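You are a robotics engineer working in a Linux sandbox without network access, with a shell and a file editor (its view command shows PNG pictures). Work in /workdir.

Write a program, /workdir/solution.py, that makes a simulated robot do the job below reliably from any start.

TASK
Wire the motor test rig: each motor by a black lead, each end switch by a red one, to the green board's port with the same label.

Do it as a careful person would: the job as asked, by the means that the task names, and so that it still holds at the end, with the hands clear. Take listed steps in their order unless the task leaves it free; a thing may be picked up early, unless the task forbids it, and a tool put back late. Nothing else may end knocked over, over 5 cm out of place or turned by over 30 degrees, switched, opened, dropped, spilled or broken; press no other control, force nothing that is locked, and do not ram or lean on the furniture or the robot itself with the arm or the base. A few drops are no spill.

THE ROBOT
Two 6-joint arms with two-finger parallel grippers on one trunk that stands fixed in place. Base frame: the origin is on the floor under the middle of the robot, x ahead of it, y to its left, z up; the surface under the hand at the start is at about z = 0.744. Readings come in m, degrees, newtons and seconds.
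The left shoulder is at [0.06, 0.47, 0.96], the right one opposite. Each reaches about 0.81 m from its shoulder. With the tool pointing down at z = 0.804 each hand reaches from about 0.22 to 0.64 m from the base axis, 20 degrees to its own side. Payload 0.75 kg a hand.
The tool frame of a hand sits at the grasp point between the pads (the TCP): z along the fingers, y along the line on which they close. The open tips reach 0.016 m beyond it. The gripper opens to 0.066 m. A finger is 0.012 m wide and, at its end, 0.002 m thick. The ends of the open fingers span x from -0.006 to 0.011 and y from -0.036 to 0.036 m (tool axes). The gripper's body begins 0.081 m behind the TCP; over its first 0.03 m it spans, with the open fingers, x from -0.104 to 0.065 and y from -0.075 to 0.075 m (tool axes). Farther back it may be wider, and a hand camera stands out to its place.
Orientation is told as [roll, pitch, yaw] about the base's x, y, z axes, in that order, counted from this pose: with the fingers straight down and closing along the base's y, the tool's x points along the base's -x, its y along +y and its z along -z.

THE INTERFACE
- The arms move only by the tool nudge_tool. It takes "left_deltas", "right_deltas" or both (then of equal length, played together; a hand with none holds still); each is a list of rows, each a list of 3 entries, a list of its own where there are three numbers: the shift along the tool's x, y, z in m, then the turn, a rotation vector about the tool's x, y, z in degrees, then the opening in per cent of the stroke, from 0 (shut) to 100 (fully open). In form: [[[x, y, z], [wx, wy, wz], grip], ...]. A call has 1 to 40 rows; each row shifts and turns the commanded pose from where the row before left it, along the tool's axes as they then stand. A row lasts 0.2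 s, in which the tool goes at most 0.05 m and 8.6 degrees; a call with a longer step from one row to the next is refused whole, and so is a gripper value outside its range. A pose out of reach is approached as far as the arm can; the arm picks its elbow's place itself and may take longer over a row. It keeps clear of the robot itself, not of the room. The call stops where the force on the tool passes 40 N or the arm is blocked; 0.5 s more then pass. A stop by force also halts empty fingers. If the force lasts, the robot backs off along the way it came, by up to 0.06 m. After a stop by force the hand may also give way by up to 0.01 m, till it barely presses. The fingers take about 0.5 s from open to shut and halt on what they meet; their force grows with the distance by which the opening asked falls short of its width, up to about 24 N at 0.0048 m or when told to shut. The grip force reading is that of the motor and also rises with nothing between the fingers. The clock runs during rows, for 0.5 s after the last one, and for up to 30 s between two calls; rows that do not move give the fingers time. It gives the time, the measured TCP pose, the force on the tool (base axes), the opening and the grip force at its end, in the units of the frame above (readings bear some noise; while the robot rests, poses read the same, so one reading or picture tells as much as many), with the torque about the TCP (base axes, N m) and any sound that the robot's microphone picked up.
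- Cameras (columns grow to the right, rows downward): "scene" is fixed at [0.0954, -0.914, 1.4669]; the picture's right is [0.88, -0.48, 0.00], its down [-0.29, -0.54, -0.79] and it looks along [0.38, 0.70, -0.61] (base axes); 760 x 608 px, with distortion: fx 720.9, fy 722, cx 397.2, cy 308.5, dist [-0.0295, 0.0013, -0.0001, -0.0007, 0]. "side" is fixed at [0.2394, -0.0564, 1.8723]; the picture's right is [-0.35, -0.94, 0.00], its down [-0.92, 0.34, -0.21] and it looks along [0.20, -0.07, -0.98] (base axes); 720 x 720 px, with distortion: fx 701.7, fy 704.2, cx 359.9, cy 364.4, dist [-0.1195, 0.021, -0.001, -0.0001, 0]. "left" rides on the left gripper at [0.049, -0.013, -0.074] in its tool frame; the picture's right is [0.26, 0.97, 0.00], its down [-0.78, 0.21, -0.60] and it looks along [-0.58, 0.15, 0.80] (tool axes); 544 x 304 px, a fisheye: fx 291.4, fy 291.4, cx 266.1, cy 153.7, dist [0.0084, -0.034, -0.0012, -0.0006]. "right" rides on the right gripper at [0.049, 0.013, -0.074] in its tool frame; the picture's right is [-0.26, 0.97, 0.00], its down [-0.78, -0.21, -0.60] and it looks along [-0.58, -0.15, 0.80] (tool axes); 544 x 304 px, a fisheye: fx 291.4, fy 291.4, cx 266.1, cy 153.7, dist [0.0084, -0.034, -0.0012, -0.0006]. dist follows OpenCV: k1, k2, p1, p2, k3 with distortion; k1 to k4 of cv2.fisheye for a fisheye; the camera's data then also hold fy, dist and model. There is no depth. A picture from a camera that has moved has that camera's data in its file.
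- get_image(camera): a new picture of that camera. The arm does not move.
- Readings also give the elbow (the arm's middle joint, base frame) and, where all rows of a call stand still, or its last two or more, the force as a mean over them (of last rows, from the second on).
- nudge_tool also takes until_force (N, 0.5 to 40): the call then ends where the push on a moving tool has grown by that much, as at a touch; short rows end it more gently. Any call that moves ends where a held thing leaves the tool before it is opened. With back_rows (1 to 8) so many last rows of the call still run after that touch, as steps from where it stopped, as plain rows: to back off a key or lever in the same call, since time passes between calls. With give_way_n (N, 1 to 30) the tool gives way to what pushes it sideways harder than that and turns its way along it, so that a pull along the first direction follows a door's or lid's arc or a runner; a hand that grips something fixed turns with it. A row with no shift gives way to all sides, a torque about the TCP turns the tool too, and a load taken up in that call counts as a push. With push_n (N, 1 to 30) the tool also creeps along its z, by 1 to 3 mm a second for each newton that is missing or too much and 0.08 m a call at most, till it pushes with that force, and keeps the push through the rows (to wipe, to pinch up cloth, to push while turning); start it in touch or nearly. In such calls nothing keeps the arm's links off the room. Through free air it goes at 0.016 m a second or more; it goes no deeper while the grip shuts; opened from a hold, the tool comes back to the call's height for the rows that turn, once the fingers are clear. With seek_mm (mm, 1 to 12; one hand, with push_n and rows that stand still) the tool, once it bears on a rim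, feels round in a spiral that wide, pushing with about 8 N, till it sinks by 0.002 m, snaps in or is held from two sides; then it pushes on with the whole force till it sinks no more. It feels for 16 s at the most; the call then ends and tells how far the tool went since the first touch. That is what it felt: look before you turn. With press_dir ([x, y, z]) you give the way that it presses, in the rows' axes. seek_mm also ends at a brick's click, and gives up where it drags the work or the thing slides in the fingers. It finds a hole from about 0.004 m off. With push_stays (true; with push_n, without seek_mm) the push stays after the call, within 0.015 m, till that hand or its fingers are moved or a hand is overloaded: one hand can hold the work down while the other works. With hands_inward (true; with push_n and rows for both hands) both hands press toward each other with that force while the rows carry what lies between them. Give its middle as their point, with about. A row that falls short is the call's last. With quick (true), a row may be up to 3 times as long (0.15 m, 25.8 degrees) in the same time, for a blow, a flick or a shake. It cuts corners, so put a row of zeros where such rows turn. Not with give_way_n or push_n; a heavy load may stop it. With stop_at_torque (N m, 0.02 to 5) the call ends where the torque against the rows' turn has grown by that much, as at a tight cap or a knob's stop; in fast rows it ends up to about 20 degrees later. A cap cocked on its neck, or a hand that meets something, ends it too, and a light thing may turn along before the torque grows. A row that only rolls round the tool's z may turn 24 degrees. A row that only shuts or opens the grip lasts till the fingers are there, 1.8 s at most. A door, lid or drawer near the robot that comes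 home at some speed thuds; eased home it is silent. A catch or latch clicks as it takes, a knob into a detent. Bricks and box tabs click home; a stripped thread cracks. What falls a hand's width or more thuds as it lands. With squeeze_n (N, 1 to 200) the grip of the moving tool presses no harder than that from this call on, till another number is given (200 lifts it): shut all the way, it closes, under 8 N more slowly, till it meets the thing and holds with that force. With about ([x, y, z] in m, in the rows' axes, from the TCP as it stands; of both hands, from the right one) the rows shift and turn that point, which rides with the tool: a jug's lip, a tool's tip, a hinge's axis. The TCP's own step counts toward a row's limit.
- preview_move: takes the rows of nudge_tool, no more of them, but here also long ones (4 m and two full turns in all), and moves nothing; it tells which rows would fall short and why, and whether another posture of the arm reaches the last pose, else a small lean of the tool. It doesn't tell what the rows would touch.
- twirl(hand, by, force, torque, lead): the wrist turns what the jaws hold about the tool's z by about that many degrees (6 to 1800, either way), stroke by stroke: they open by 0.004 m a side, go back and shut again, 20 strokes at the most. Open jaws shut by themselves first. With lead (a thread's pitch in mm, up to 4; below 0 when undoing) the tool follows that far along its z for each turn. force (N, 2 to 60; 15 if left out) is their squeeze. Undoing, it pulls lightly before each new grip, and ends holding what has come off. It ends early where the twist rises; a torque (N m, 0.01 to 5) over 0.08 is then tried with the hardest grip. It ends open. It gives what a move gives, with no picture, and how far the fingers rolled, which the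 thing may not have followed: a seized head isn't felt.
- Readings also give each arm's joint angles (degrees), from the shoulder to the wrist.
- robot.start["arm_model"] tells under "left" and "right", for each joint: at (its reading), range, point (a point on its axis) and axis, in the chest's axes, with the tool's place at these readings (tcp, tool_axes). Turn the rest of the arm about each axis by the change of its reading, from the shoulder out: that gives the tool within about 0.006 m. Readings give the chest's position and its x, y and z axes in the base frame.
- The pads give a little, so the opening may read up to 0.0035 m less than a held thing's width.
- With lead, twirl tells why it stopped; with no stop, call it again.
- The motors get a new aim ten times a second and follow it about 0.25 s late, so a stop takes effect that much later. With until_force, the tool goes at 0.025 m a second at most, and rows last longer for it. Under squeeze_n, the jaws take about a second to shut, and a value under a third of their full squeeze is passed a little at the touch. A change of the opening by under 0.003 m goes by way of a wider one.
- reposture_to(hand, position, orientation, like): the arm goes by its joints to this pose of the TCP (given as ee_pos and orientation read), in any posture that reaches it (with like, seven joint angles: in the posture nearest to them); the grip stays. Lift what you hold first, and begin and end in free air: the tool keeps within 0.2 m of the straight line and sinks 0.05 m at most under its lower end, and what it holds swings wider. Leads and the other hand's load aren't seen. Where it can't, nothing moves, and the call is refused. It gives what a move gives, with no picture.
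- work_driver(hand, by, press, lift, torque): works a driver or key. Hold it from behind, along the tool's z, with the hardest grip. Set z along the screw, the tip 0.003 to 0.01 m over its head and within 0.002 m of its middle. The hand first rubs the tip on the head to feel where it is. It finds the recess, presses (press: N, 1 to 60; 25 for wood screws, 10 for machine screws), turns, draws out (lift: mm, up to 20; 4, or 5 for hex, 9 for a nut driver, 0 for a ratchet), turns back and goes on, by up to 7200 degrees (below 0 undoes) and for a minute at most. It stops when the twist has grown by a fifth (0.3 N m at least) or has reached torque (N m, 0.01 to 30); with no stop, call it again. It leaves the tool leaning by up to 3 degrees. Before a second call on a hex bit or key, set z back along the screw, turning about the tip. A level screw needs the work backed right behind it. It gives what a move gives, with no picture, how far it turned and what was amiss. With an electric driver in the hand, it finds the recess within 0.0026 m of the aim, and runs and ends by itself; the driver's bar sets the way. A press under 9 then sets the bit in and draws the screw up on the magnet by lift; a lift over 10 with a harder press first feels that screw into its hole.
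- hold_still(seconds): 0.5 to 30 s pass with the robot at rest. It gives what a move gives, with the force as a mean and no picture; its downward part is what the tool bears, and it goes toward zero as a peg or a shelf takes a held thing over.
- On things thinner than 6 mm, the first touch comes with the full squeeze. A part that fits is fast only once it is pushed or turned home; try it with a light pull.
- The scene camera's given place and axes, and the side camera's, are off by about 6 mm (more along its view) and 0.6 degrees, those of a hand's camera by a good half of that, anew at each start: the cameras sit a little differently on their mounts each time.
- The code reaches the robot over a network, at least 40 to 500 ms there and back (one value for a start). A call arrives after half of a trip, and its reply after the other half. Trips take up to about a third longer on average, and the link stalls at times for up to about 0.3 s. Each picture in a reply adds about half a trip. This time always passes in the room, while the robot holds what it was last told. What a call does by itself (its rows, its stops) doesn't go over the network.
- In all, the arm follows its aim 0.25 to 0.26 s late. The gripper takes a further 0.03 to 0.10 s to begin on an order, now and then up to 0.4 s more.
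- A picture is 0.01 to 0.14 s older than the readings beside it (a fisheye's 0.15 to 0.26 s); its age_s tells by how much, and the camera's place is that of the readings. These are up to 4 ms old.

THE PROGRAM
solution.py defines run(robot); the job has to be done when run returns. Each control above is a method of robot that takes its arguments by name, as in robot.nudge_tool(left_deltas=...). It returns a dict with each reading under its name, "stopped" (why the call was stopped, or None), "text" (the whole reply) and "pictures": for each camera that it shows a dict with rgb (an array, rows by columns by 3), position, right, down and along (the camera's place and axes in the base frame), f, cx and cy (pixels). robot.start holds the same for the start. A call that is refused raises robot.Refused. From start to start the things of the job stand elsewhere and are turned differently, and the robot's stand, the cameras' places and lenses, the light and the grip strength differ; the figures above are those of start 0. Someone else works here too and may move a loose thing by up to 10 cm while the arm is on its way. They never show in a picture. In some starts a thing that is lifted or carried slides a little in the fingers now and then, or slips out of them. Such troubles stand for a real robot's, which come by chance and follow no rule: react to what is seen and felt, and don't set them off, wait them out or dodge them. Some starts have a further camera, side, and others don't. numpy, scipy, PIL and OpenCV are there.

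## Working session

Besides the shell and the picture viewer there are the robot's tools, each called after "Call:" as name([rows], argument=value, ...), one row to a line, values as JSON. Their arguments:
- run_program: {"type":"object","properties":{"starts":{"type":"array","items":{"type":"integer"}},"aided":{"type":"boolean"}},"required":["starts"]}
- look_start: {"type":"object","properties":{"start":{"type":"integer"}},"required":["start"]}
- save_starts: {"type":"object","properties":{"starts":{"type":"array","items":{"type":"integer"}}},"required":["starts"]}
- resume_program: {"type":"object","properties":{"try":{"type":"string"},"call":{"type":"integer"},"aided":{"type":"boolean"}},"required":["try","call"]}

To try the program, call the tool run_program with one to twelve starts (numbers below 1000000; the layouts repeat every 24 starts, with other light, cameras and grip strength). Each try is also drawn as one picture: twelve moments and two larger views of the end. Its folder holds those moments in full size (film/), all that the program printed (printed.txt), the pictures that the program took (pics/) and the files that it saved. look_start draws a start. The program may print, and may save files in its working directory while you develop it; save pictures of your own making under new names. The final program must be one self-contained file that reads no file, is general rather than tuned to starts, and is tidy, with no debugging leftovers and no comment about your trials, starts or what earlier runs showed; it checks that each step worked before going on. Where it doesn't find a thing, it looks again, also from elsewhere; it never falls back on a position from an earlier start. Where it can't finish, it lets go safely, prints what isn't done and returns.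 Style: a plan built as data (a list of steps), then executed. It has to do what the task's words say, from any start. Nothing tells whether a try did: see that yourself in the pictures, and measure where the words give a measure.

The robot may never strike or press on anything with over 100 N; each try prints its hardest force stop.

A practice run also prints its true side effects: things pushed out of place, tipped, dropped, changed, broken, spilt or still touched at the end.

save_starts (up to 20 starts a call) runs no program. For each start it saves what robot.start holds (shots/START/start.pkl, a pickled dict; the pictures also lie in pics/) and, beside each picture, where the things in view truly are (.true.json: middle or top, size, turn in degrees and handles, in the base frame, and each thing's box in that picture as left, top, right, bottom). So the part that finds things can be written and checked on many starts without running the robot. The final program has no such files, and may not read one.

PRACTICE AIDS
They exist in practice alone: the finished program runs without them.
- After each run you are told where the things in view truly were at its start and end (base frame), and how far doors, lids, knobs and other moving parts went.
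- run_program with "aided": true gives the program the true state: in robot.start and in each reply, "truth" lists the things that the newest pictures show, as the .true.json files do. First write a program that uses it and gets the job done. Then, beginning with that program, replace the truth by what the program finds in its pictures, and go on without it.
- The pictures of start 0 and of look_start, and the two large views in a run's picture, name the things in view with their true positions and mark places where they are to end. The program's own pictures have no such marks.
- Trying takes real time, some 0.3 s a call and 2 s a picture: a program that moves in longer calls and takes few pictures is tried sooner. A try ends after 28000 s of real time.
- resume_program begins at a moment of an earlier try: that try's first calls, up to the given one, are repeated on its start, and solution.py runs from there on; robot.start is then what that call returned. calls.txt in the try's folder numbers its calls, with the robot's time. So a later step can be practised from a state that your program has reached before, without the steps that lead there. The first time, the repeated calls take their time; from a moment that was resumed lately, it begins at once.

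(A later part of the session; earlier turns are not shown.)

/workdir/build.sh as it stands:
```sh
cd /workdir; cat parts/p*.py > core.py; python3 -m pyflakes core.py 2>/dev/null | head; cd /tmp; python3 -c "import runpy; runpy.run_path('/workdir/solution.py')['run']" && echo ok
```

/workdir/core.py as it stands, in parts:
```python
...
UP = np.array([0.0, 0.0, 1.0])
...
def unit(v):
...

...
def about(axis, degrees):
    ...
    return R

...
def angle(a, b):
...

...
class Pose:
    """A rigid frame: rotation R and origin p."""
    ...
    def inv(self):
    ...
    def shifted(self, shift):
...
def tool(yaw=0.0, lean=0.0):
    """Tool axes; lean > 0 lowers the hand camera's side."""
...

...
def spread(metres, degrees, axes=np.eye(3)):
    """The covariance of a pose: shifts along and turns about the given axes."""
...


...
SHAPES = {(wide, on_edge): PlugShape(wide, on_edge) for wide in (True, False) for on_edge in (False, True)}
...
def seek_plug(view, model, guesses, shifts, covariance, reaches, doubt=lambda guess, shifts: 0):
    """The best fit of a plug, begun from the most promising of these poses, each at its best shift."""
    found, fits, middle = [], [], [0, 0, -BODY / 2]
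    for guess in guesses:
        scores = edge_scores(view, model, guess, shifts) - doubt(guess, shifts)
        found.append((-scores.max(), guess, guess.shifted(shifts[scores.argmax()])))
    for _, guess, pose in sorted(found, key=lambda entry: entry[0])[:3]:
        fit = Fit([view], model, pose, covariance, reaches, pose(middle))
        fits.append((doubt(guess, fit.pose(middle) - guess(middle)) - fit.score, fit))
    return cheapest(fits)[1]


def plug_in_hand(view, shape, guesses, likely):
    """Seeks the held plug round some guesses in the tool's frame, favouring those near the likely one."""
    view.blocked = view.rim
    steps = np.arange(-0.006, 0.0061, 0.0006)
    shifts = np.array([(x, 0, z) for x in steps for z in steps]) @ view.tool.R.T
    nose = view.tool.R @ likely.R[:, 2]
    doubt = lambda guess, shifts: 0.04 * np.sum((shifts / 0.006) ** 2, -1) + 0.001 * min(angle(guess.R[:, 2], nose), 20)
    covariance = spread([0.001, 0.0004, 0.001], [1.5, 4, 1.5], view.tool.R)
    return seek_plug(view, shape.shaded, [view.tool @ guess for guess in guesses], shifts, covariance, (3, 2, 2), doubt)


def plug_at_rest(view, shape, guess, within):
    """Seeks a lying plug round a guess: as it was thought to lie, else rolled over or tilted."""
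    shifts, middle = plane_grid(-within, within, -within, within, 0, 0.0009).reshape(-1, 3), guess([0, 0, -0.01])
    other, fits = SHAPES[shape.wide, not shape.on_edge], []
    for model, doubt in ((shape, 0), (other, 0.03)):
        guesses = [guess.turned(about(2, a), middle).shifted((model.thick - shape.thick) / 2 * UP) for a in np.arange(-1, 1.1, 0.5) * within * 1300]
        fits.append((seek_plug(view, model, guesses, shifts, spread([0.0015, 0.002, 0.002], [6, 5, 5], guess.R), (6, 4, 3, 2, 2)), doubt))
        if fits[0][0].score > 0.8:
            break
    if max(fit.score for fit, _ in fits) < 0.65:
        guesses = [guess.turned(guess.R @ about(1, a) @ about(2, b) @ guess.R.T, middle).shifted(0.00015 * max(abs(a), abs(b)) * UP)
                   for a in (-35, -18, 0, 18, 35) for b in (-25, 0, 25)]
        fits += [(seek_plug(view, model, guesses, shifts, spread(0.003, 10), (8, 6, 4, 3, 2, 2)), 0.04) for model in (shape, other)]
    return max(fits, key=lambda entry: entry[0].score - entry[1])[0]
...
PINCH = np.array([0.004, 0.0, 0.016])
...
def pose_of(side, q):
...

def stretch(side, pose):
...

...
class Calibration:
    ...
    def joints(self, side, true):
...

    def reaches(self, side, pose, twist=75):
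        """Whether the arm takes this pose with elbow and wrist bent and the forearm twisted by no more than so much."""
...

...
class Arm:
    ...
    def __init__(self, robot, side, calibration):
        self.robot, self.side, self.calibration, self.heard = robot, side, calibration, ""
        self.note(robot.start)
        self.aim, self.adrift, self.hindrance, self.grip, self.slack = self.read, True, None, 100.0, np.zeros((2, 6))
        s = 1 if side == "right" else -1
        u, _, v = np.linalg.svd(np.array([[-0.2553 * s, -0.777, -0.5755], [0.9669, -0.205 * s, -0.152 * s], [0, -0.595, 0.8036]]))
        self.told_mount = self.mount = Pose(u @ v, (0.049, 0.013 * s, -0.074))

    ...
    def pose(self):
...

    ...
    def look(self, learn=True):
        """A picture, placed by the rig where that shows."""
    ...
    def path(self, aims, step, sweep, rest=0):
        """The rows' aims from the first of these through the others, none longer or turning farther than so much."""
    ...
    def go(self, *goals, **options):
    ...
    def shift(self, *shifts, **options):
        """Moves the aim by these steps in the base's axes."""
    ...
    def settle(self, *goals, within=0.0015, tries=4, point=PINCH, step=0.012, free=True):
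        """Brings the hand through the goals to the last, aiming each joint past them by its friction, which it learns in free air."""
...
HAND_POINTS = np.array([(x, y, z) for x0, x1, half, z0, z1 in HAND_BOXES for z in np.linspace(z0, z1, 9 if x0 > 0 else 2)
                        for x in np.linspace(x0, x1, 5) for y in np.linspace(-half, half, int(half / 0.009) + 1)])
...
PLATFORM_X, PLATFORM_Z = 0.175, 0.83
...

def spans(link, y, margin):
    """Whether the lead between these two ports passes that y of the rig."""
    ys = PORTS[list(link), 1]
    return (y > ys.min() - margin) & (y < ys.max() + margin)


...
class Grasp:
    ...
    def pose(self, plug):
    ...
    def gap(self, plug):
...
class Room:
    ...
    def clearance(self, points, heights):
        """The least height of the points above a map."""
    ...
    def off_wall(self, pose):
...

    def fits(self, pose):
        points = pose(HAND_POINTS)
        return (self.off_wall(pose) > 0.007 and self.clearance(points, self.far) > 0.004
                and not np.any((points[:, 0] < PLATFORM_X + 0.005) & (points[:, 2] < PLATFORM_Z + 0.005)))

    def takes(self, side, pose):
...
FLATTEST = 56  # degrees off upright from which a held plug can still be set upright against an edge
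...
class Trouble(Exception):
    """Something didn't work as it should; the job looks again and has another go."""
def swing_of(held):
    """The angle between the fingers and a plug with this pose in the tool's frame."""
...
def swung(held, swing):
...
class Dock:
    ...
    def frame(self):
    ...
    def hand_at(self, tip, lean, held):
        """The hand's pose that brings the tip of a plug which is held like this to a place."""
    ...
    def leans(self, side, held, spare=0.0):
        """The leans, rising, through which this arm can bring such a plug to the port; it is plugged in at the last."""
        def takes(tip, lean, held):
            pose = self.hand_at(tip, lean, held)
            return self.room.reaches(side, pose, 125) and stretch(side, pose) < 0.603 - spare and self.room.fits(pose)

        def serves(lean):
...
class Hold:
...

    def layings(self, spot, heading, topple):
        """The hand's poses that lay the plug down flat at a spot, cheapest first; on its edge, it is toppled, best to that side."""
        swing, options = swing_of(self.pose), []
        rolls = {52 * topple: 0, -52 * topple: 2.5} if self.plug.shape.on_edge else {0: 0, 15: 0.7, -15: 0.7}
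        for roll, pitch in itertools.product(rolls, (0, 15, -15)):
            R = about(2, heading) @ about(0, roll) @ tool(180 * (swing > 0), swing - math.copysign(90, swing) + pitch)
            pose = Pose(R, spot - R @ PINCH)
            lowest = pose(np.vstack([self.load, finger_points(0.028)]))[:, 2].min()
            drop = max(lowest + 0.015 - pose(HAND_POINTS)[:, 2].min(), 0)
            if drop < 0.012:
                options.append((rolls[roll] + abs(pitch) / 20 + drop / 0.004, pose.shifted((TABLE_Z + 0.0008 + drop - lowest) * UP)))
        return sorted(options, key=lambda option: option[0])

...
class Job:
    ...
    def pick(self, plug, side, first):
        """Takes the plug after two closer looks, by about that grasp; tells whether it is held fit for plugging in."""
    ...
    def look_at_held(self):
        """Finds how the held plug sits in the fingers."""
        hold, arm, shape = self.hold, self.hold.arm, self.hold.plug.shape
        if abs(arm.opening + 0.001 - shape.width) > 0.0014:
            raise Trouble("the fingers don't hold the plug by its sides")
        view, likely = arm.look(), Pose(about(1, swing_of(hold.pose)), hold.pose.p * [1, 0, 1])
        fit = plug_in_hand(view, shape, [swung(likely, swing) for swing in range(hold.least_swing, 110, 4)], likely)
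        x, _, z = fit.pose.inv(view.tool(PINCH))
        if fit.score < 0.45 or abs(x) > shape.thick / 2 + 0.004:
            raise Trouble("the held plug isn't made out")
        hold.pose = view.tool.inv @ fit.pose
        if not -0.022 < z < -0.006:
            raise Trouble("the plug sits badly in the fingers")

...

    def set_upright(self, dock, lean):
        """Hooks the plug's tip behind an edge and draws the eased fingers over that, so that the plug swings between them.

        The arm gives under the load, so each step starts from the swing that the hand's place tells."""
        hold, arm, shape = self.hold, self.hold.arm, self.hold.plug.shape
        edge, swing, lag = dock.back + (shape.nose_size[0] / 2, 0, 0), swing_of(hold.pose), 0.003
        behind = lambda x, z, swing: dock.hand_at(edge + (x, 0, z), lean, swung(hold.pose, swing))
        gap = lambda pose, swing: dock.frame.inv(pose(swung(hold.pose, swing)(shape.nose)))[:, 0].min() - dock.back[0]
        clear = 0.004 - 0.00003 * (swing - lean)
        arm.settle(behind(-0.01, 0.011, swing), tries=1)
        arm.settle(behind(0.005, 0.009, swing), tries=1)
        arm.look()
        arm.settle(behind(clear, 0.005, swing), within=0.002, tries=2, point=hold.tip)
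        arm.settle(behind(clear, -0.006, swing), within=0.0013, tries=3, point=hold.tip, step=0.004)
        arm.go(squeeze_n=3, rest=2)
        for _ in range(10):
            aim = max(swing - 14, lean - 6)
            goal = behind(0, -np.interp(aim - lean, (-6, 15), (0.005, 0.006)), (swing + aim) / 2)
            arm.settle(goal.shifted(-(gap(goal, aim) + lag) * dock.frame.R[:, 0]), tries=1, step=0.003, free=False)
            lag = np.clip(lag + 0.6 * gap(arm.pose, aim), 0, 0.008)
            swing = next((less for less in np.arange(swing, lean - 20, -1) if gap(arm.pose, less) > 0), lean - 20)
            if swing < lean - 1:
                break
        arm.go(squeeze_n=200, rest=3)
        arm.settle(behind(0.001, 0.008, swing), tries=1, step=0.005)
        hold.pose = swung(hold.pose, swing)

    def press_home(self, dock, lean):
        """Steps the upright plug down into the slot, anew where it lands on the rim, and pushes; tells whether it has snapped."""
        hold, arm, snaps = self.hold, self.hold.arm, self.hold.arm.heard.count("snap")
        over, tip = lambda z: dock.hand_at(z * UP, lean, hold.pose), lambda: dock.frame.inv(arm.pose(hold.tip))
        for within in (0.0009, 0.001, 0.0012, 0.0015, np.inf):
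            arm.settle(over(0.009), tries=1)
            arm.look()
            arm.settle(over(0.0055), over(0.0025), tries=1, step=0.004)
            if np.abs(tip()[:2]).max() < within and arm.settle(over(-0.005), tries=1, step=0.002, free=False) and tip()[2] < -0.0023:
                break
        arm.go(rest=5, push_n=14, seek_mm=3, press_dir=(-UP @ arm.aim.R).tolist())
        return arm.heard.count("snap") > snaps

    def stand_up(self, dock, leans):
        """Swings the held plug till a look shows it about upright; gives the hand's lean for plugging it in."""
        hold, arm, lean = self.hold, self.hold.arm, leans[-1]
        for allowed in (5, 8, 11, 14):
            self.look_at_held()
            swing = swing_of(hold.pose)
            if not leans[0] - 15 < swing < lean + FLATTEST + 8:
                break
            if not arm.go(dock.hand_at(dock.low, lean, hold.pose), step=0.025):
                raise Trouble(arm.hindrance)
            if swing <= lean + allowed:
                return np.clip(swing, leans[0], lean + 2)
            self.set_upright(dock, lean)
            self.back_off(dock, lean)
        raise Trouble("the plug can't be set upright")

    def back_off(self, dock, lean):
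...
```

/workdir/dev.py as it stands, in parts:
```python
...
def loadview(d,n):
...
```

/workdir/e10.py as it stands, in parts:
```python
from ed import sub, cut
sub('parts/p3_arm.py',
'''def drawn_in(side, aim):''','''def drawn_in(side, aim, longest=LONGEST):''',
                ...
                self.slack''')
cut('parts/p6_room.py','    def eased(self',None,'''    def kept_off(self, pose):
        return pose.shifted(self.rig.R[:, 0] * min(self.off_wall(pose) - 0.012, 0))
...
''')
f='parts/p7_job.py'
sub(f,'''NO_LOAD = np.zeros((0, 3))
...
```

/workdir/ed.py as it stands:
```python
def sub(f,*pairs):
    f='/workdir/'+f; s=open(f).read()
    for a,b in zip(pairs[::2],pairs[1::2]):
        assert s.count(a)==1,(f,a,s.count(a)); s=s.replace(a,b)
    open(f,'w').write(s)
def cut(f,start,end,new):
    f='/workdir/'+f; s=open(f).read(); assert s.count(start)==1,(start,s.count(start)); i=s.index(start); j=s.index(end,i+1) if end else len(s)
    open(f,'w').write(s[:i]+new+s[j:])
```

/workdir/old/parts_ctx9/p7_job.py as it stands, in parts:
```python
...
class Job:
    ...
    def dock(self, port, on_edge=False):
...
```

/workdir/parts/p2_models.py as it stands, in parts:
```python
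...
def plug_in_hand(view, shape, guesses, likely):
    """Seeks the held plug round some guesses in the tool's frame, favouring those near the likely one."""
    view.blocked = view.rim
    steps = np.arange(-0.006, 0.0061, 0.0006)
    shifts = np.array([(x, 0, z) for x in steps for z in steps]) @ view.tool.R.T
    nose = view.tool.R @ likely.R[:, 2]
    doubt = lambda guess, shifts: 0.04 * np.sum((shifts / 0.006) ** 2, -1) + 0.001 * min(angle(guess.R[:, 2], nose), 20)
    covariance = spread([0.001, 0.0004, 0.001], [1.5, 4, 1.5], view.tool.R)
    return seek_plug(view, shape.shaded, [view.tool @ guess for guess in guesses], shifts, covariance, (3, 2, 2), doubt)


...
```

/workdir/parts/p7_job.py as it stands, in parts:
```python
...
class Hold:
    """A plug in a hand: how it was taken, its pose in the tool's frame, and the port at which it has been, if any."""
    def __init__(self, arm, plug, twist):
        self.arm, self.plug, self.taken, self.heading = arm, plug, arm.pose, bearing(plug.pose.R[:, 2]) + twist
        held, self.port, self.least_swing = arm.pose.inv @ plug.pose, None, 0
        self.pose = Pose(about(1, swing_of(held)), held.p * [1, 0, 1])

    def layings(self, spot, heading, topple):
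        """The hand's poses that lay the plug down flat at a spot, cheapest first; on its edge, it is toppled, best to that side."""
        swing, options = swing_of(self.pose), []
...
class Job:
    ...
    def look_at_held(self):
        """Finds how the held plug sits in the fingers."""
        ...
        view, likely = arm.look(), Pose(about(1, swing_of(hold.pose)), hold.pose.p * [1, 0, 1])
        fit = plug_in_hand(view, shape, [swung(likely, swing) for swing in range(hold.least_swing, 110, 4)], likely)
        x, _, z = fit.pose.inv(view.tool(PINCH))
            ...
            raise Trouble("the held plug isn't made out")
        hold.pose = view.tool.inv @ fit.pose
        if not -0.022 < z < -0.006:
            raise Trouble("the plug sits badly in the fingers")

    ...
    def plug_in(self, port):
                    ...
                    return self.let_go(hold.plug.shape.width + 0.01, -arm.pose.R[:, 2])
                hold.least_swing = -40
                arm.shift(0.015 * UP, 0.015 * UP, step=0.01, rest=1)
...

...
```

```bash
cd /workdir; python3 - <<'EOF'
from ed import *
f='parts/p2_models.py'
sub(f,'''    """The best fit of a plug, begun from the most promising of these poses, each at its best shift."""''','''    """The best fit of a plug, begun from the first and from the most promising of these poses, each at its best shift."""''',
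'''    for _, guess, pose in sorted(found, key=lambda entry: entry[0])[:3]:''','''    for _, guess, pose in found[:1] + sorted(found[1:], key=lambda entry: entry[0])[:3]:''',
'''    """Seeks the held plug round some guesses in the tool's frame, favouring those near the likely one."""''','''    """Seeks the held plug round some guesses in the tool's frame, favouring those near the likely one.

    A plug that is swung very far either way shows few edges, so it has to match better to be believed."""''',
'''    doubt = lambda guess, shifts: 0.04 * np.sum((shifts / 0.006) ** 2, -1) + 0.001 * min(angle(guess.R[:, 2], nose), 20)
    covariance = spread([0.001, 0.0004, 0.001], [1.5, 4, 1.5], view.tool.R)
    return seek_plug(view, shape.shaded, [view.tool @ guess for guess in guesses], shifts, covariance, (3, 2, 2), doubt)
''','''    usual = view.tool.R @ unit([1, 0, 1])

    def doubt(guess, shifts):
        far = np.clip((angle(guess.R[:, 2], usual) - 50) / 12, 0, 1)
        return 0.04 * np.sum((shifts / 0.006) ** 2, -1) + 0.001 * min(angle(guess.R[:, 2], nose), 20) + 0.1 * far

    covariance = spread([0.001, 0.0004, 0.001], [1.5, 4, 1.5], view.tool.R)
    return seek_plug(view, shape.shaded, [view.tool @ guess for guess in [likely] + guesses], shifts, covariance, (3, 2, 2), doubt)
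''',
'for a in np.arange(-1, 1.1, 0.5) * within * 1300]','for a in np.array([0, -1, -0.5, 0.5, 1]) * within * 1300]',
'for a in (-35, -18, 0, 18, 35) for b in (-25, 0, 25)]','for a in (0, -35, -18, 18, 35) for b in (0, -25, 25)]')
f='parts/p7_job.py'
sub(f,'''    def set_upright(self, dock, lean):
        """Hooks the plug's tip behind an edge and draws the eased fingers over that, so that the plug swings between them.

        The arm gives under the load, so each step starts from the swing that the hand's place tells."""''','''    def set_upright(self, dock, lean, depth):
        """Hooks the plug's tip that deep behind an edge and draws the eased fingers over it, so that the plug swings between them.

        The arm gives under the load, so each step starts from the swing that the hand's place tells.
        The hand also rises as its joints turn back for the first step; by how much is learnt for each arm."""''',
'''        arm.settle(behind(clear, -0.006, swing), within=0.0013, tries=3, point=hold.tip, step=0.004)
        arm.go(squeeze_n=3, rest=2)
        for _ in range(10):
            aim = max(swing - 14, lean - 6)
            goal = behind(0, -np.interp(aim - lean, (-6, 15), (0.005, 0.006)), (swing + aim) / 2)
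            arm.settle(goal.shifted(-(gap(goal, aim) + lag) * dock.frame.R[:, 0]), tries=1, step=0.003, free=False)
''','''        arm.settle(behind(clear, -0.006, swing), within=0.0013, tries=3, point=hold.tip, step=0.004)
        hold.check()
        arm.go(squeeze_n=3, rest=2)
        for step in range(10):
            aim = max(swing - 14, lean - 6)
            goal = behind(0, -np.interp(aim - lean, (-6, 15), (0.005, depth)), (swing + aim) / 2)
            lead = (gap(goal, aim) + lag) * dock.frame.R[:, 0] + arm.rise * 0.5 ** step * UP
            arm.settle(goal.shifted(-lead), tries=1, step=0.003, free=False)
            if step == 0:
                arm.rise = np.clip(arm.rise + 0.6 * (arm.pose(PINCH) - goal(PINCH))[2] - 0.0003, 0, 0.006)
''',
'''            arm.settle(over(0.009), tries=1)
            arm.look()
''','''            arm.settle(over(0.009), tries=1)
            hold.check()
            arm.look()
''',
'''        for allowed in (5, 8, 11, 14):
            self.look_at_held()
            swing = swing_of(hold.pose)
            if not leans[0] - 15 < swing < lean + FLATTEST + 8:
                break
            if not arm.go(dock.hand_at(dock.low, lean, hold.pose), step=0.025):
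                raise Trouble(arm.hindrance)
            if swing <= lean + allowed:
                return np.clip(swing, leans[0], lean + 2)
            self.set_upright(dock, lean)
            self.back_off(dock, lean)
''','''        for allowed, depth in ((5, 0.006), (8, 0.007), (11, 0.008), (14, 0.008), (14, None)):
            self.look_at_held()
            swing = swing_of(hold.pose)
            if not leans[0] - 15 < swing < lean + (FLATTEST + 8 if depth else allowed):
                break
            if not arm.go(dock.hand_at(dock.low, lean, hold.pose), step=0.025):
                raise Trouble(arm.hindrance)
            if swing < lean + allowed:
                return np.clip(swing, leans[0], lean + 2)
            self.set_upright(dock, lean, depth)
            self.back_off(dock, lean)
''',
'''        if abs(arm.opening + 0.001 - shape.width) > 0.0014:
            raise Trouble("the fingers don't hold the plug by its sides")
        view, likely''','''        hold.check()
        view, likely''',
'''    def layings(self, spot''','''    def check(self):
        if abs(self.arm.opening + 0.001 - self.plug.shape.width) > 0.0014:
            raise Trouble("the fingers don't hold the plug by its sides")

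    def layings(self, spot''')
sub('parts/p3_arm.py','''        self.aim, self.adrift, self.hindrance, self.grip, self.slack = self.read, True, None, 100.0, np.zeros((2, 6))
''','''        self.aim, self.adrift, self.hindrance, self.grip = self.read, True, None, 100.0
        self.slack, self.rise = np.zeros((2, 6)), 0.0007
''')
sub('parts/p6_room.py','''    def fits(self, pose):
        points = pose(HAND_POINTS)
        return (self.off_wall(pose) > 0.007 and self.clearance(points, self.far) > 0.004
                and not np.any((points[:, 0] < PLATFORM_X + 0.005) & (points[:, 2] < PLATFORM_Z + 0.005)))
''','''    def fits(self, pose):
        return self.off_wall(pose) > 0.007 and self.clearance(pose(HAND_POINTS), self.far) > 0.004 and off_platform(pose)
''','''def spans(link''','''def off_platform(pose):
    """Whether the hand keeps clear of the platform that the arms stand on."""
    x, _, z = pose(HAND_POINTS).T
    return not np.any((x < PLATFORM_X + 0.005) & (z < PLATFORM_Z + 0.005))


def spans(link''')
sub(f,'''            return self.room.reaches(side, pose, 125) and stretch(side, pose) < 0.603 - spare and self.room.fits(pose)
''','''            return (self.room.reaches(side, pose, 125) and stretch(side, pose) < 0.603 - spare and self.room.fits(pose)
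                    and off_platform(pose_of(side, self.calibration.joints(side, pose))))
''')
EOF
sh build.sh; grep -n "seek_plug" core.py; cat > t31.py <<'EOF'
# refit all held pictures with the present code, list the changes
import sys,re,glob,pickle,os,numpy as np,dev,core
from core import *
fs=sorted(glob.glob('runs/031*/log.txt'))+sorted(glob.glob('runs/030*/log.txt')); N=0
for f in fs[int(sys.argv[1])::2]:
    d=os.path.dirname(f); L=open(f).read().split('\n'); ctx=None; wide=True
    for i,l in enumerate(L):
        if l.startswith('>'):
            if ' pick(' in l: ctx='pick'; wide='pick(B' in l
            if 'set_upright' in l: ctx='pivot'
            if 'press_home' in l: ctx='press'
        m=re.search(r'held#(\d+) b(-?\d+) pinch\[ *(\S+) +(\S+) *\] sc (\S+) (EDGE)? ?\(guess b(-?\d+) \[ *(\S+) +(\S+) *\]',l)
        if not m: continue
        n,b,g=int(m[1]),int(m[2]),int(m[7]); c=ctx; ctx='again'; N+=1
        t=re.search(r'TRUE d\[(.*?)\] yaw \S+ tilt (\d+) mine tilt (\d+)',L[i-1])
        v=dev.loadview(d,n); shape=SHAPES[wide,bool(m[6])]
        likely=Pose(about(1,g),PINCH-about(1,g)@np.array([float(m[8]),0,float(m[9])])/1000)
        fit=plug_in_hand(v,shape,[swung(likely,s) for s in range(-40*(c=='press'),110,4)],likely); h=v.tool.inv@fit.pose
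        if abs(swing_of(h)-b)>5: print(c,d[5:],n,'guess',g,'was',b,m[3],m[4],m[5],'now',round(swing_of(h)),(h.inv(PINCH)[::2]*1000).round(1),f'{fit.score:.2f} tilt',round(angle(fit.pose.R[:,2],-UP)),'true',t and t[2])
print(N)
EOF
(python3 t31.py 0 >o1.txt & python3 t31.py 1 > o2.txt; wait); cat o1.txt o2.txt
```

```text
ok
346:def seek_plug(view, model, guesses, shifts, covariance, reaches, doubt=lambda guess, shifts: 0):
373:    return seek_plug(view, shape.shaded, [view.tool @ guess for guess in [likely] + guesses], shifts, covariance, (3, 2, 2), doubt)
382:        fits.append((seek_plug(view, model, guesses, shifts, spread([0.0015, 0.002, 0.002], [6, 5, 5], guess.R), (6, 4, 3, 2, 2)), doubt))
388:        fits += [(seek_plug(view, model, guesses, shifts, spread(0.003, 10), (8, 6, 4, 3, 2, 2)), 0.04) for model in (shape, other)]
again 031_start25 891 guess 65 was 62 2.7 -16. 0.68 now 69 [  3.1 -16.1] 0.67 tilt 47 true 42
again 031_start30 50 guess 74 was 72 1.4 -16.7 0.66 now 67 [  0.2 -16.5] 0.66 tilt 29 true 29
pick 031_start30 154 guess 75 was 84 3.9 -14.8 0.78 now 76 [  3.5 -15.2] 0.78 tilt 91 true 1
pivot 031_start30 682 guess 15 was 110 0.3 -14.2 0.65 now 98 [ -0.7 -15.1] 0.62 tilt 78 true 0
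pivot 031_start30 732 guess 10 was 19 2.2 -14.2 0.64 now 25 [  0.2 -13.2] 0.64 tilt 6 true 1
press 031_start30 811 guess 34 was -23 5.6 -16.3 0.66 now 32 [  3.6 -16. ] 0.63 tilt 1 true 2
pick 031_start32 367 guess 63 was 105 7. -20.1 0.73 now 79 [  4.1 -21.3] 0.67 tilt 102 true 84
pick 031_start36 568 guess 63 was 106 6.5 -20.7 0.72 now 68 [  0.4 -21.8] 0.81 tilt 90 true 89
again 031_start40 530 guess 64 was 71 -3.9 -16.3 0.71 now 62 [ -2.2 -14.3] 0.68 tilt 38 true 40
pick 031_start40 680 guess 63 was 104 3. -19.6 0.75 now 61 [ -3.1 -18.3] 0.81 tilt 89 true 89
pivot 031_start40 863 guess 14 was 26 0.2 -12.9 0.61 now 20 [  1.3 -12.9] 0.61 tilt 4 true 4
again 030_start0 854 guess 65 was 61 5.4 -15.3 0.64 now 67 [  5.9 -15.1] 0.63 tilt 33 true 31
again 030_start13 853 guess 62 was 61 -3.5 -16.8 0.67 now 74 [ -0.9 -18.4] 0.67 tilt 36 true 24
pivot 030_start13 942 guess 25 was -39 8. -18.1 0.67 now 43 [ -4.6 -13.4] 0.65 tilt 8 true 8
pivot 030_start16 261 guess 14 was -35 10.3 -17.5 0.66 now 17 [  4.2 -16.2] 0.58 tilt 13 true 1
pivot 030_start16 365 guess 33 was -38 7.1 -15. 0.69 now 30 [ -0.5 -14.8] 0.63 tilt 8 true 9
pivot 030_start16 416 guess 37 was -35 9.8 -15.1 0.78 now 36 [ -0.5 -12.4] 0.65 tilt 2 true 0
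again 030_start16 482 guess 64 was -38 10.4 -13.6 0.68 now 60 [  1.9 -15.6] 0.60 tilt 22 true 26
pick 030_start2 271 guess 62 was 56 2.3 -17.1 0.78 now 62 [  3.4 -17.1] 0.79 tilt 97 true 2
pivot 030_start2 344 guess 32 was -25 7.6 -15.4 0.70 now 34 [  0.8 -15.1] 0.65 tilt 2 true 3
again 030_start2 676 guess 91 was 83 -6.3 -14.9 0.65 now 72 [ -7.7 -13.6] 0.66 tilt 35 true 29
again 030_start22 1092 guess 63 was 78 -0.4 -16.4 0.62 now 58 [ -1.6 -14.7] 0.60 tilt 20 true 25
pivot 030_start4 672 guess 31 was -27 6.8 -17. 0.66 now 33 [  1.8 -16. ] 0.56 tilt 5 true 5
447
again 031_start29 312 guess 93 was 100 2.1 -13.6 0.56 now 89 [  2.  -13.8] 0.54 tilt 52 true 56
again 031_start38 548 guess 83 was 93 -0.1 -17.6 0.67 now 85 [ -0.7 -17.2] 0.66 tilt 49 true 53
pick 031_start42 437 guess 63 was 62 -0.3 -13.9 0.79 now 71 [  1.5 -14. ] 0.83 tilt 99 true 91
pick 031_start46 1060 guess 89 was 102 -2.5 -19.6 0.72 now 94 [ -2.2 -18.3] 0.69 tilt 92 true 60
again 031_start46 1063 guess 102 was 108 -4. -22.1 0.61 now 64 [ -8.4 -15.4] 0.67 tilt 26 true 24
again 030_start10 86 guess 92 was 105 3.4 -16.1 0.61 now 97 [  2.7 -16.8] 0.62 tilt 59 true 58
again 030_start10 210 guess 68 was 75 0.2 -16.5 0.68 now 68 [  0. -16.] 0.68 tilt 30 true 1
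pivot 030_start10 348 guess 35 was -27 7.8 -16. 0.71 now 33 [  2.  -15.2] 0.66 tilt 5 true 5
pick 030_start10 781 guess 59 was 105 3.3 -15.8 0.53 now 51 [ -1.8 -21.7] 0.72 tilt 79 true 75
pick 030_start15 177 guess 74 was 73 2.2 -13.9 0.72 now 79 [  3.  -13.7] 0.76 tilt 96 true 2
again 030_start15 180 guess 73 was 82 3.3 -13.7 0.70 now 75 [  2.6 -14. ] 0.69 tilt 41 true 2
again 030_start15 237 guess 63 was 58 -5.6 -13.4 0.71 now 63 [ -4. -14.] 0.69 tilt 25 true 24
again 030_start17 219 guess 65 was 75 5.7 -15.5 0.70 now 69 [  5.  -15.7] 0.68 tilt 32 true 2
again 030_start20 317 guess 89 was 91 2.8 -15. 0.63 now 84 [  2.  -15.1] 0.65 tilt 46 true 47
pivot 030_start9 532 guess 25 was -39 7.1 -18.1 0.65 now 26 [  1.7 -18.6] 0.62 tilt 9 true 17
pivot 030_start9 819 guess 21 was -38 8.7 -18.3 0.72 now 25 [  3.4 -14.1] 0.66 tilt 8 true 8
again 030_start9 887 guess 91 was 98 -1.7 -14.5 0.69 now 87 [ -2.4 -14.3] 0.68 tilt 51 true 58
485
```

```bash
cd /workdir; python3 - <<'EOF'
from ed import *
sub('parts/p2_models.py','steps = np.arange(-0.006, 0.0061, 0.0006)\n    shifts = np.array([(x, 0, z) for x in steps for z in steps])','steps = np.arange(-0.009, 0.0091, 0.0006)\n    shifts = np.array([(x, 0, z) for x in steps for z in steps if math.hypot(x, z) < 0.009])')
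f='parts/p7_job.py'
sub(f,'''    """A plug in a hand: how it was taken, its pose in the tool's frame, and the port at which it has been, if any."""''',
'''    """A plug in a hand: how it was taken, its pose in the tool's frame, the swings that it may have come to since
    it was last seen, and the port at which it has been, if any."""''',
'''        held, self.port, self.least_swing = arm.pose.inv @ plug.pose, None, 0''','''        held, self.port, self.swings = arm.pose.inv @ plug.pose, None, range(0, 110, 4)''',
'for swing in range(hold.least_swing, 110, 4)]','for swing in hold.swings]',
'''        hold.pose = view.tool.inv @ fit.pose
''','''        hold.pose = view.tool.inv @ fit.pose
        hold.swings = range(0, max(round(swing_of(hold.pose)) + 25, 50), 4)
''',
'hold.least_swing = -40','hold.swings = range(-40, 110, 4)')
sub('t31.py',"range(-40*(c=='press'),110,4)","range(-40*(c=='press'),110 if c in('press','pick') else max(pv+25,50),4)","ctx='again'; N+=1","ctx='again'; N+=1; pv=prev; prev=b","ctx=None;","ctx=None; prev=0;")
EOF
sh build.sh; cat o1.txt o2.txt > o3.txt; (python3 t31.py 0 >o1.txt & python3 t31.py 1 > o2.txt; wait); cat o1.txt o2.txt | diff o3.txt - | grep '^[<>]'
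```

```text
ok
< pivot 031_start30 682 guess 15 was 110 0.3 -14.2 0.65 now 98 [ -0.7 -15.1] 0.62 tilt 78 true 0
> pivot 031_start30 682 guess 15 was 110 0.3 -14.2 0.65 now 24 [ -3.9 -11.9] 0.60 tilt 5 true 0
< pick 031_start32 367 guess 63 was 105 7. -20.1 0.73 now 79 [  4.1 -21.3] 0.67 tilt 102 true 84
< pick 031_start36 568 guess 63 was 106 6.5 -20.7 0.72 now 68 [  0.4 -21.8] 0.81 tilt 90 true 89
> pick 031_start32 367 guess 63 was 105 7. -20.1 0.73 now 64 [ -2.7 -21.2] 0.84 tilt 87 true 84
> pick 031_start36 568 guess 63 was 106 6.5 -20.7 0.72 now 68 [ -0.4 -21.6] 0.81 tilt 90 true 89
< pick 030_start10 781 guess 59 was 105 3.3 -15.8 0.53 now 51 [ -1.8 -21.7] 0.72 tilt 79 true 75
> pick 030_start10 781 guess 59 was 105 3.3 -15.8 0.53 now 47 [ -5.8 -20. ] 0.75 tilt 76 true 75
```

```bash
cd /workdir; sed -n 1,156p parts/p1_base.py
```

```text
import collections
import contextlib
import functools
import itertools
import math

import cv2
import numpy as np
from scipy.spatial import cKDTree
from scipy.spatial.transform import Rotation

UP = np.array([0.0, 0.0, 1.0])
TABLE_Z = 0.74

def unit(v):
    v = np.asarray(v, float)
    return v / (np.sqrt((v * v).sum(-1, keepdims=True)) + 1e-12)

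def cross(a, b):
    a, b = np.asarray(a, float), np.asarray(b, float)
    return a[..., [1, 2, 0]] * b[..., [2, 0, 1]] - a[..., [2, 0, 1]] * b[..., [1, 2, 0]]

def turn(vector):
    return Rotation.from_rotvec(vector).as_matrix()

def about(axis, degrees):
    c, s = math.cos(math.radians(degrees)), math.sin(math.radians(degrees))
    R, i, j = np.eye(3), (axis + 1) % 3, (axis + 2) % 3
    R[i, i], R[i, j], R[j, i], R[j, j] = c, -s, s, c
    return R

def rotvec(R):
    return Rotation.from_matrix(R).as_rotvec()

def wrapped(degrees):
    return (degrees + 180) % 360 - 180

def bearing(v):
    return math.degrees(math.atan2(v[1], v[0]))

def angle(a, b):
    return float(np.degrees(np.arccos(np.clip(unit(a) @ unit(b), -1, 1))))

def cheapest(options):
    return min(options, key=lambda option: option[0])

class Pose:
    """A rigid frame: rotation R and origin p."""
    def __init__(self, R=np.eye(3), p=(0, 0, 0)):
        self.R, self.p = np.array(R, float), np.array(p, float)
    def __matmul__(self, other):
        return Pose(self.R @ other.R, self(other.p))
    def __call__(self, points):
        return np.asarray(points) @ self.R.T + self.p
    @property
    def inv(self):
        return Pose(self.R.T, -self.p @ self.R)
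    def shifted(self, shift):
        return Pose(self.R, self.p + shift)
    def turned(self, R, centre):
        return Pose(R @ self.R, R @ (self.p - centre) + centre)

DOWN = np.diag([-1.0, 1.0, -1.0])
def tool(yaw=0.0, lean=0.0):
    """Tool axes; lean > 0 lowers the hand camera's side."""
    return about(2, yaw) @ about(1, -lean) @ DOWN

# ---------------------------------------------------------------- pictures
class View:
    def __init__(self, picture):
        self.rgb = picture["rgb"]
        self.img = cv2.GaussianBlur(self.rgb.astype(np.float32), (0, 0), 0.7)
        u, _, v = np.linalg.svd(np.column_stack([picture["right"], picture["down"], picture["along"]]))
        self.pose = Pose(u @ v, picture["position"])
        self.f = np.array([picture["f"], picture.get("fy", picture["f"])])
        self.c = np.array([picture["cx"], picture["cy"]])
        self.k = np.r_[picture.get("dist", []), np.zeros(5)]
        self.fisheye = picture.get("model") == "fisheye"
        self.size = np.array(self.rgb.shape[1::-1])
        self.rim = np.pad(np.zeros(self.size[::-1] - 6, np.float32), 3, constant_values=1)
        if self.fisheye:
            rows, columns = np.indices(self.rim.shape)
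            self.rim[np.hypot(columns - self.c[0], rows - self.c[1]) > 1.02 * self.f[0]] = 1
        self.blocked = self.rim

    def project(self, points):
        q, k = (np.asarray(points) - self.pose.p) @ self.pose.R, self.k
        r = np.hypot(q[..., 0], q[..., 1]) + 1e-12
        t = np.arctan2(r, q[..., 2])
        if self.fisheye:
            s = np.minimum(t, 1.15) ** 2
            xy = q[..., :2] * (t * (1 + s * (k[0] + s * (k[1] + s * (k[2] + s * k[3])))) / r)[..., None]
        else:
            xy = q[..., :2] * (np.tan(np.minimum(t, 1.0)) / r)[..., None]
            a, b = xy[..., 0], xy[..., 1]
            s = a * a + b * b
            xy = xy * (1 + s * (k[0] + s * (k[1] + s * k[4])))[..., None] + np.stack(
                [2 * k[2] * a * b + k[3] * (s + 2 * a * a), k[2] * (s + 2 * b * b) + 2 * k[3] * a * b], -1)
        return xy * self.f + self.c

    def rays(self, uv):
        xy, k = (np.asarray(uv, float) - self.c) / self.f, self.k
        seen = np.linalg.norm(xy, axis=-1) + 1e-12
        t = seen
        for _ in range(10):
            s = t * t
            t = seen / (1 + s * (k[0] + s * (k[1] + (s * (k[2] + s * k[3]) if self.fisheye else 0))))
        t = t if self.fisheye else np.arctan(t)
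        return np.concatenate([xy * (np.sin(t) / seen)[..., None], np.cos(t)[..., None]], -1) @ self.pose.R.T

    def on_plane(self, uv, z):
        d = self.rays(uv)
        return self.pose.p + d * ((z - self.pose.p[2]) / np.minimum(d[..., 2], -1e-3))[..., None]

    def sample(self, uv, image=None):
        image = self.img if image is None else image
        m = np.asarray(uv, np.float32)
        out = cv2.remap(image, m.reshape(m.shape[0], -1, 2), None, cv2.INTER_LINEAR, borderMode=cv2.BORDER_REPLICATE)
        return out.reshape(m.shape[:-1] + image.shape[2:])

    def shows(self, uv):
        return self.sample(uv, self.blocked) < 0.01


def across(view, points, tangents, outward):
    """The pixels of edge points and their outward normals in the picture."""
    u = view.project(points)
    t = view.project(points + 1e-4 * tangents) - u
    n = unit(np.stack([-t[:, 1], t[:, 0]], 1))
    return u, n * np.where(np.sum(n * (view.project(points + 1e-4 * outward) - u), 1) < 0, -1, 1)[:, None]


def find_edges(view, points, tangents, outward, colours, reach):
    """Seeks each model edge across its direction; gives pixel, normal, offset, shown and found."""
    u, n = across(view, points, tangents, outward)
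    s = np.arange(-reach - 1.5, reach + 1.51, 0.5)
    profile = view.sample(u[:, None] + s[None, :, None] * n[:, None])
    step, s = profile[:, :-2] - profile[:, 2:], s[1:-1]
    g = np.where(colours.any(1)[:, None], np.einsum("nsc,nc->ns", step, colours), np.linalg.norm(step, axis=2))
    peak = (g[:, 1:-1] >= g[:, :-2]) & (g[:, 1:-1] > g[:, 2:]) & (g[:, 1:-1] > 4)
    score = np.where(peak, np.maximum(g[:, 1:-1], 0) ** 0.4 * np.exp(-0.5 * (s[1:-1] / reach) ** 2), 0)
    i, j = np.arange(len(u)), score.argmax(1) + 1
    a, b, c = g[i, j - 1], g[i, j], g[i, j + 1]
    offset = s[j] + 0.25 * (a - c) / np.minimum(a - 2 * b + c, -1e-6)
    shown = view.shows(u)
    found = shown & peak.any(1)
    return u, n, np.where(found, offset, 0), shown, found


def spread(metres, degrees, axes=np.eye(3)):
    """The covariance of a pose: shifts along and turns about the given axes."""
    both = np.kron(np.eye(2), axes)
    return both @ np.diag(np.r_[np.ones(3) * metres, np.ones(3) * np.radians(degrees)] ** 2) @ both.T


class Fit:
```

```bash
cd /workdir; python3 - <<'EOF'
import ast,re,collections
s=open('core.py').read(); t=ast.parse(s)
words=collections.Counter(re.findall(r'[A-Za-z_]\w*',s))
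for n in ast.walk(t):
    if isinstance(n,(ast.FunctionDef,ast.ClassDef)) and words[n.name]<2: print('unused def',n.name)
loads=collections.Counter(); stores=collections.Counter()
for n in ast.walk(t):
    if isinstance(n,ast.Attribute): (loads if isinstance(n.ctx,ast.Load) else stores)['.'+n.attr]+=1
    if isinstance(n,ast.Name): (loads if isinstance(n.ctx,ast.Load) else stores)[n.id]+=1
print([k for k in stores if not loads[k]])
for f in ast.walk(t):
    if isinstance(f,ast.FunctionDef):
        names={n.id for n in ast.walk(f) if isinstance(n,ast.Name) and isinstance(n.ctx,ast.Load)}
        un=[a.arg for a in f.args.args if a.arg not in names and a.arg!='self']+[n.id for n in ast.walk(f) if isinstance(n,ast.Name) and isinstance(n.ctx,ast.Store) and n.id not in names and n.id!='_']
        if un: print(f.name,un)
print(max(map(len,s.split('\n'))),sum(len(l)>140 for l in s.split('\n')),sum(len(l)>120 for l in s.split('\n')),len(s.split('\n')))
EOF
grep -n "learn" core.py; which black yapf autopep8 ruff; python3 -c "import black" 
```

```text
unused def __matmul__
unused def on_plane
['ARM', 'SLOTS', '_', 'STEP', 'LENGTH', 'CELL', 'CORNER', '.u', '.shown', '.force']
port_name ['x']
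find_rig ['score']
uppermost ['doubt']
166 18 109 2006
488:    def observe(self, side, read, view, learn=True):
506:        if learn:
537:    def look(self, learn=True):
550:        view.rig = self.calibration.observe(self.side, self.read, view, learn)
636:        """Brings the hand through the goals to the last, aiming each joint past them by its friction, which it learns in free air."""
1692:        The hand also rises as its joints turn back for the first step; by how much is learnt for each arm."""which: no black in (/usr/local/sbin:/usr/local/bin:/usr/sbin:/usr/bin:/sbin:/bin)
which: no yapf in (/usr/local/sbin:/usr/local/bin:/usr/sbin:/usr/bin:/sbin:/bin)
which: no autopep8 in (/usr/local/sbin:/usr/local/bin:/usr/sbin:/usr/bin:/sbin:/bin)
which: no ruff in (/usr/local/sbin:/usr/local/bin:/usr/sbin:/usr/bin:/sbin:/bin)
Traceback (most recent call last):
  File "<string>", line 1, in <module>
    import black
ModuleNotFoundError: No module named 'black'
```

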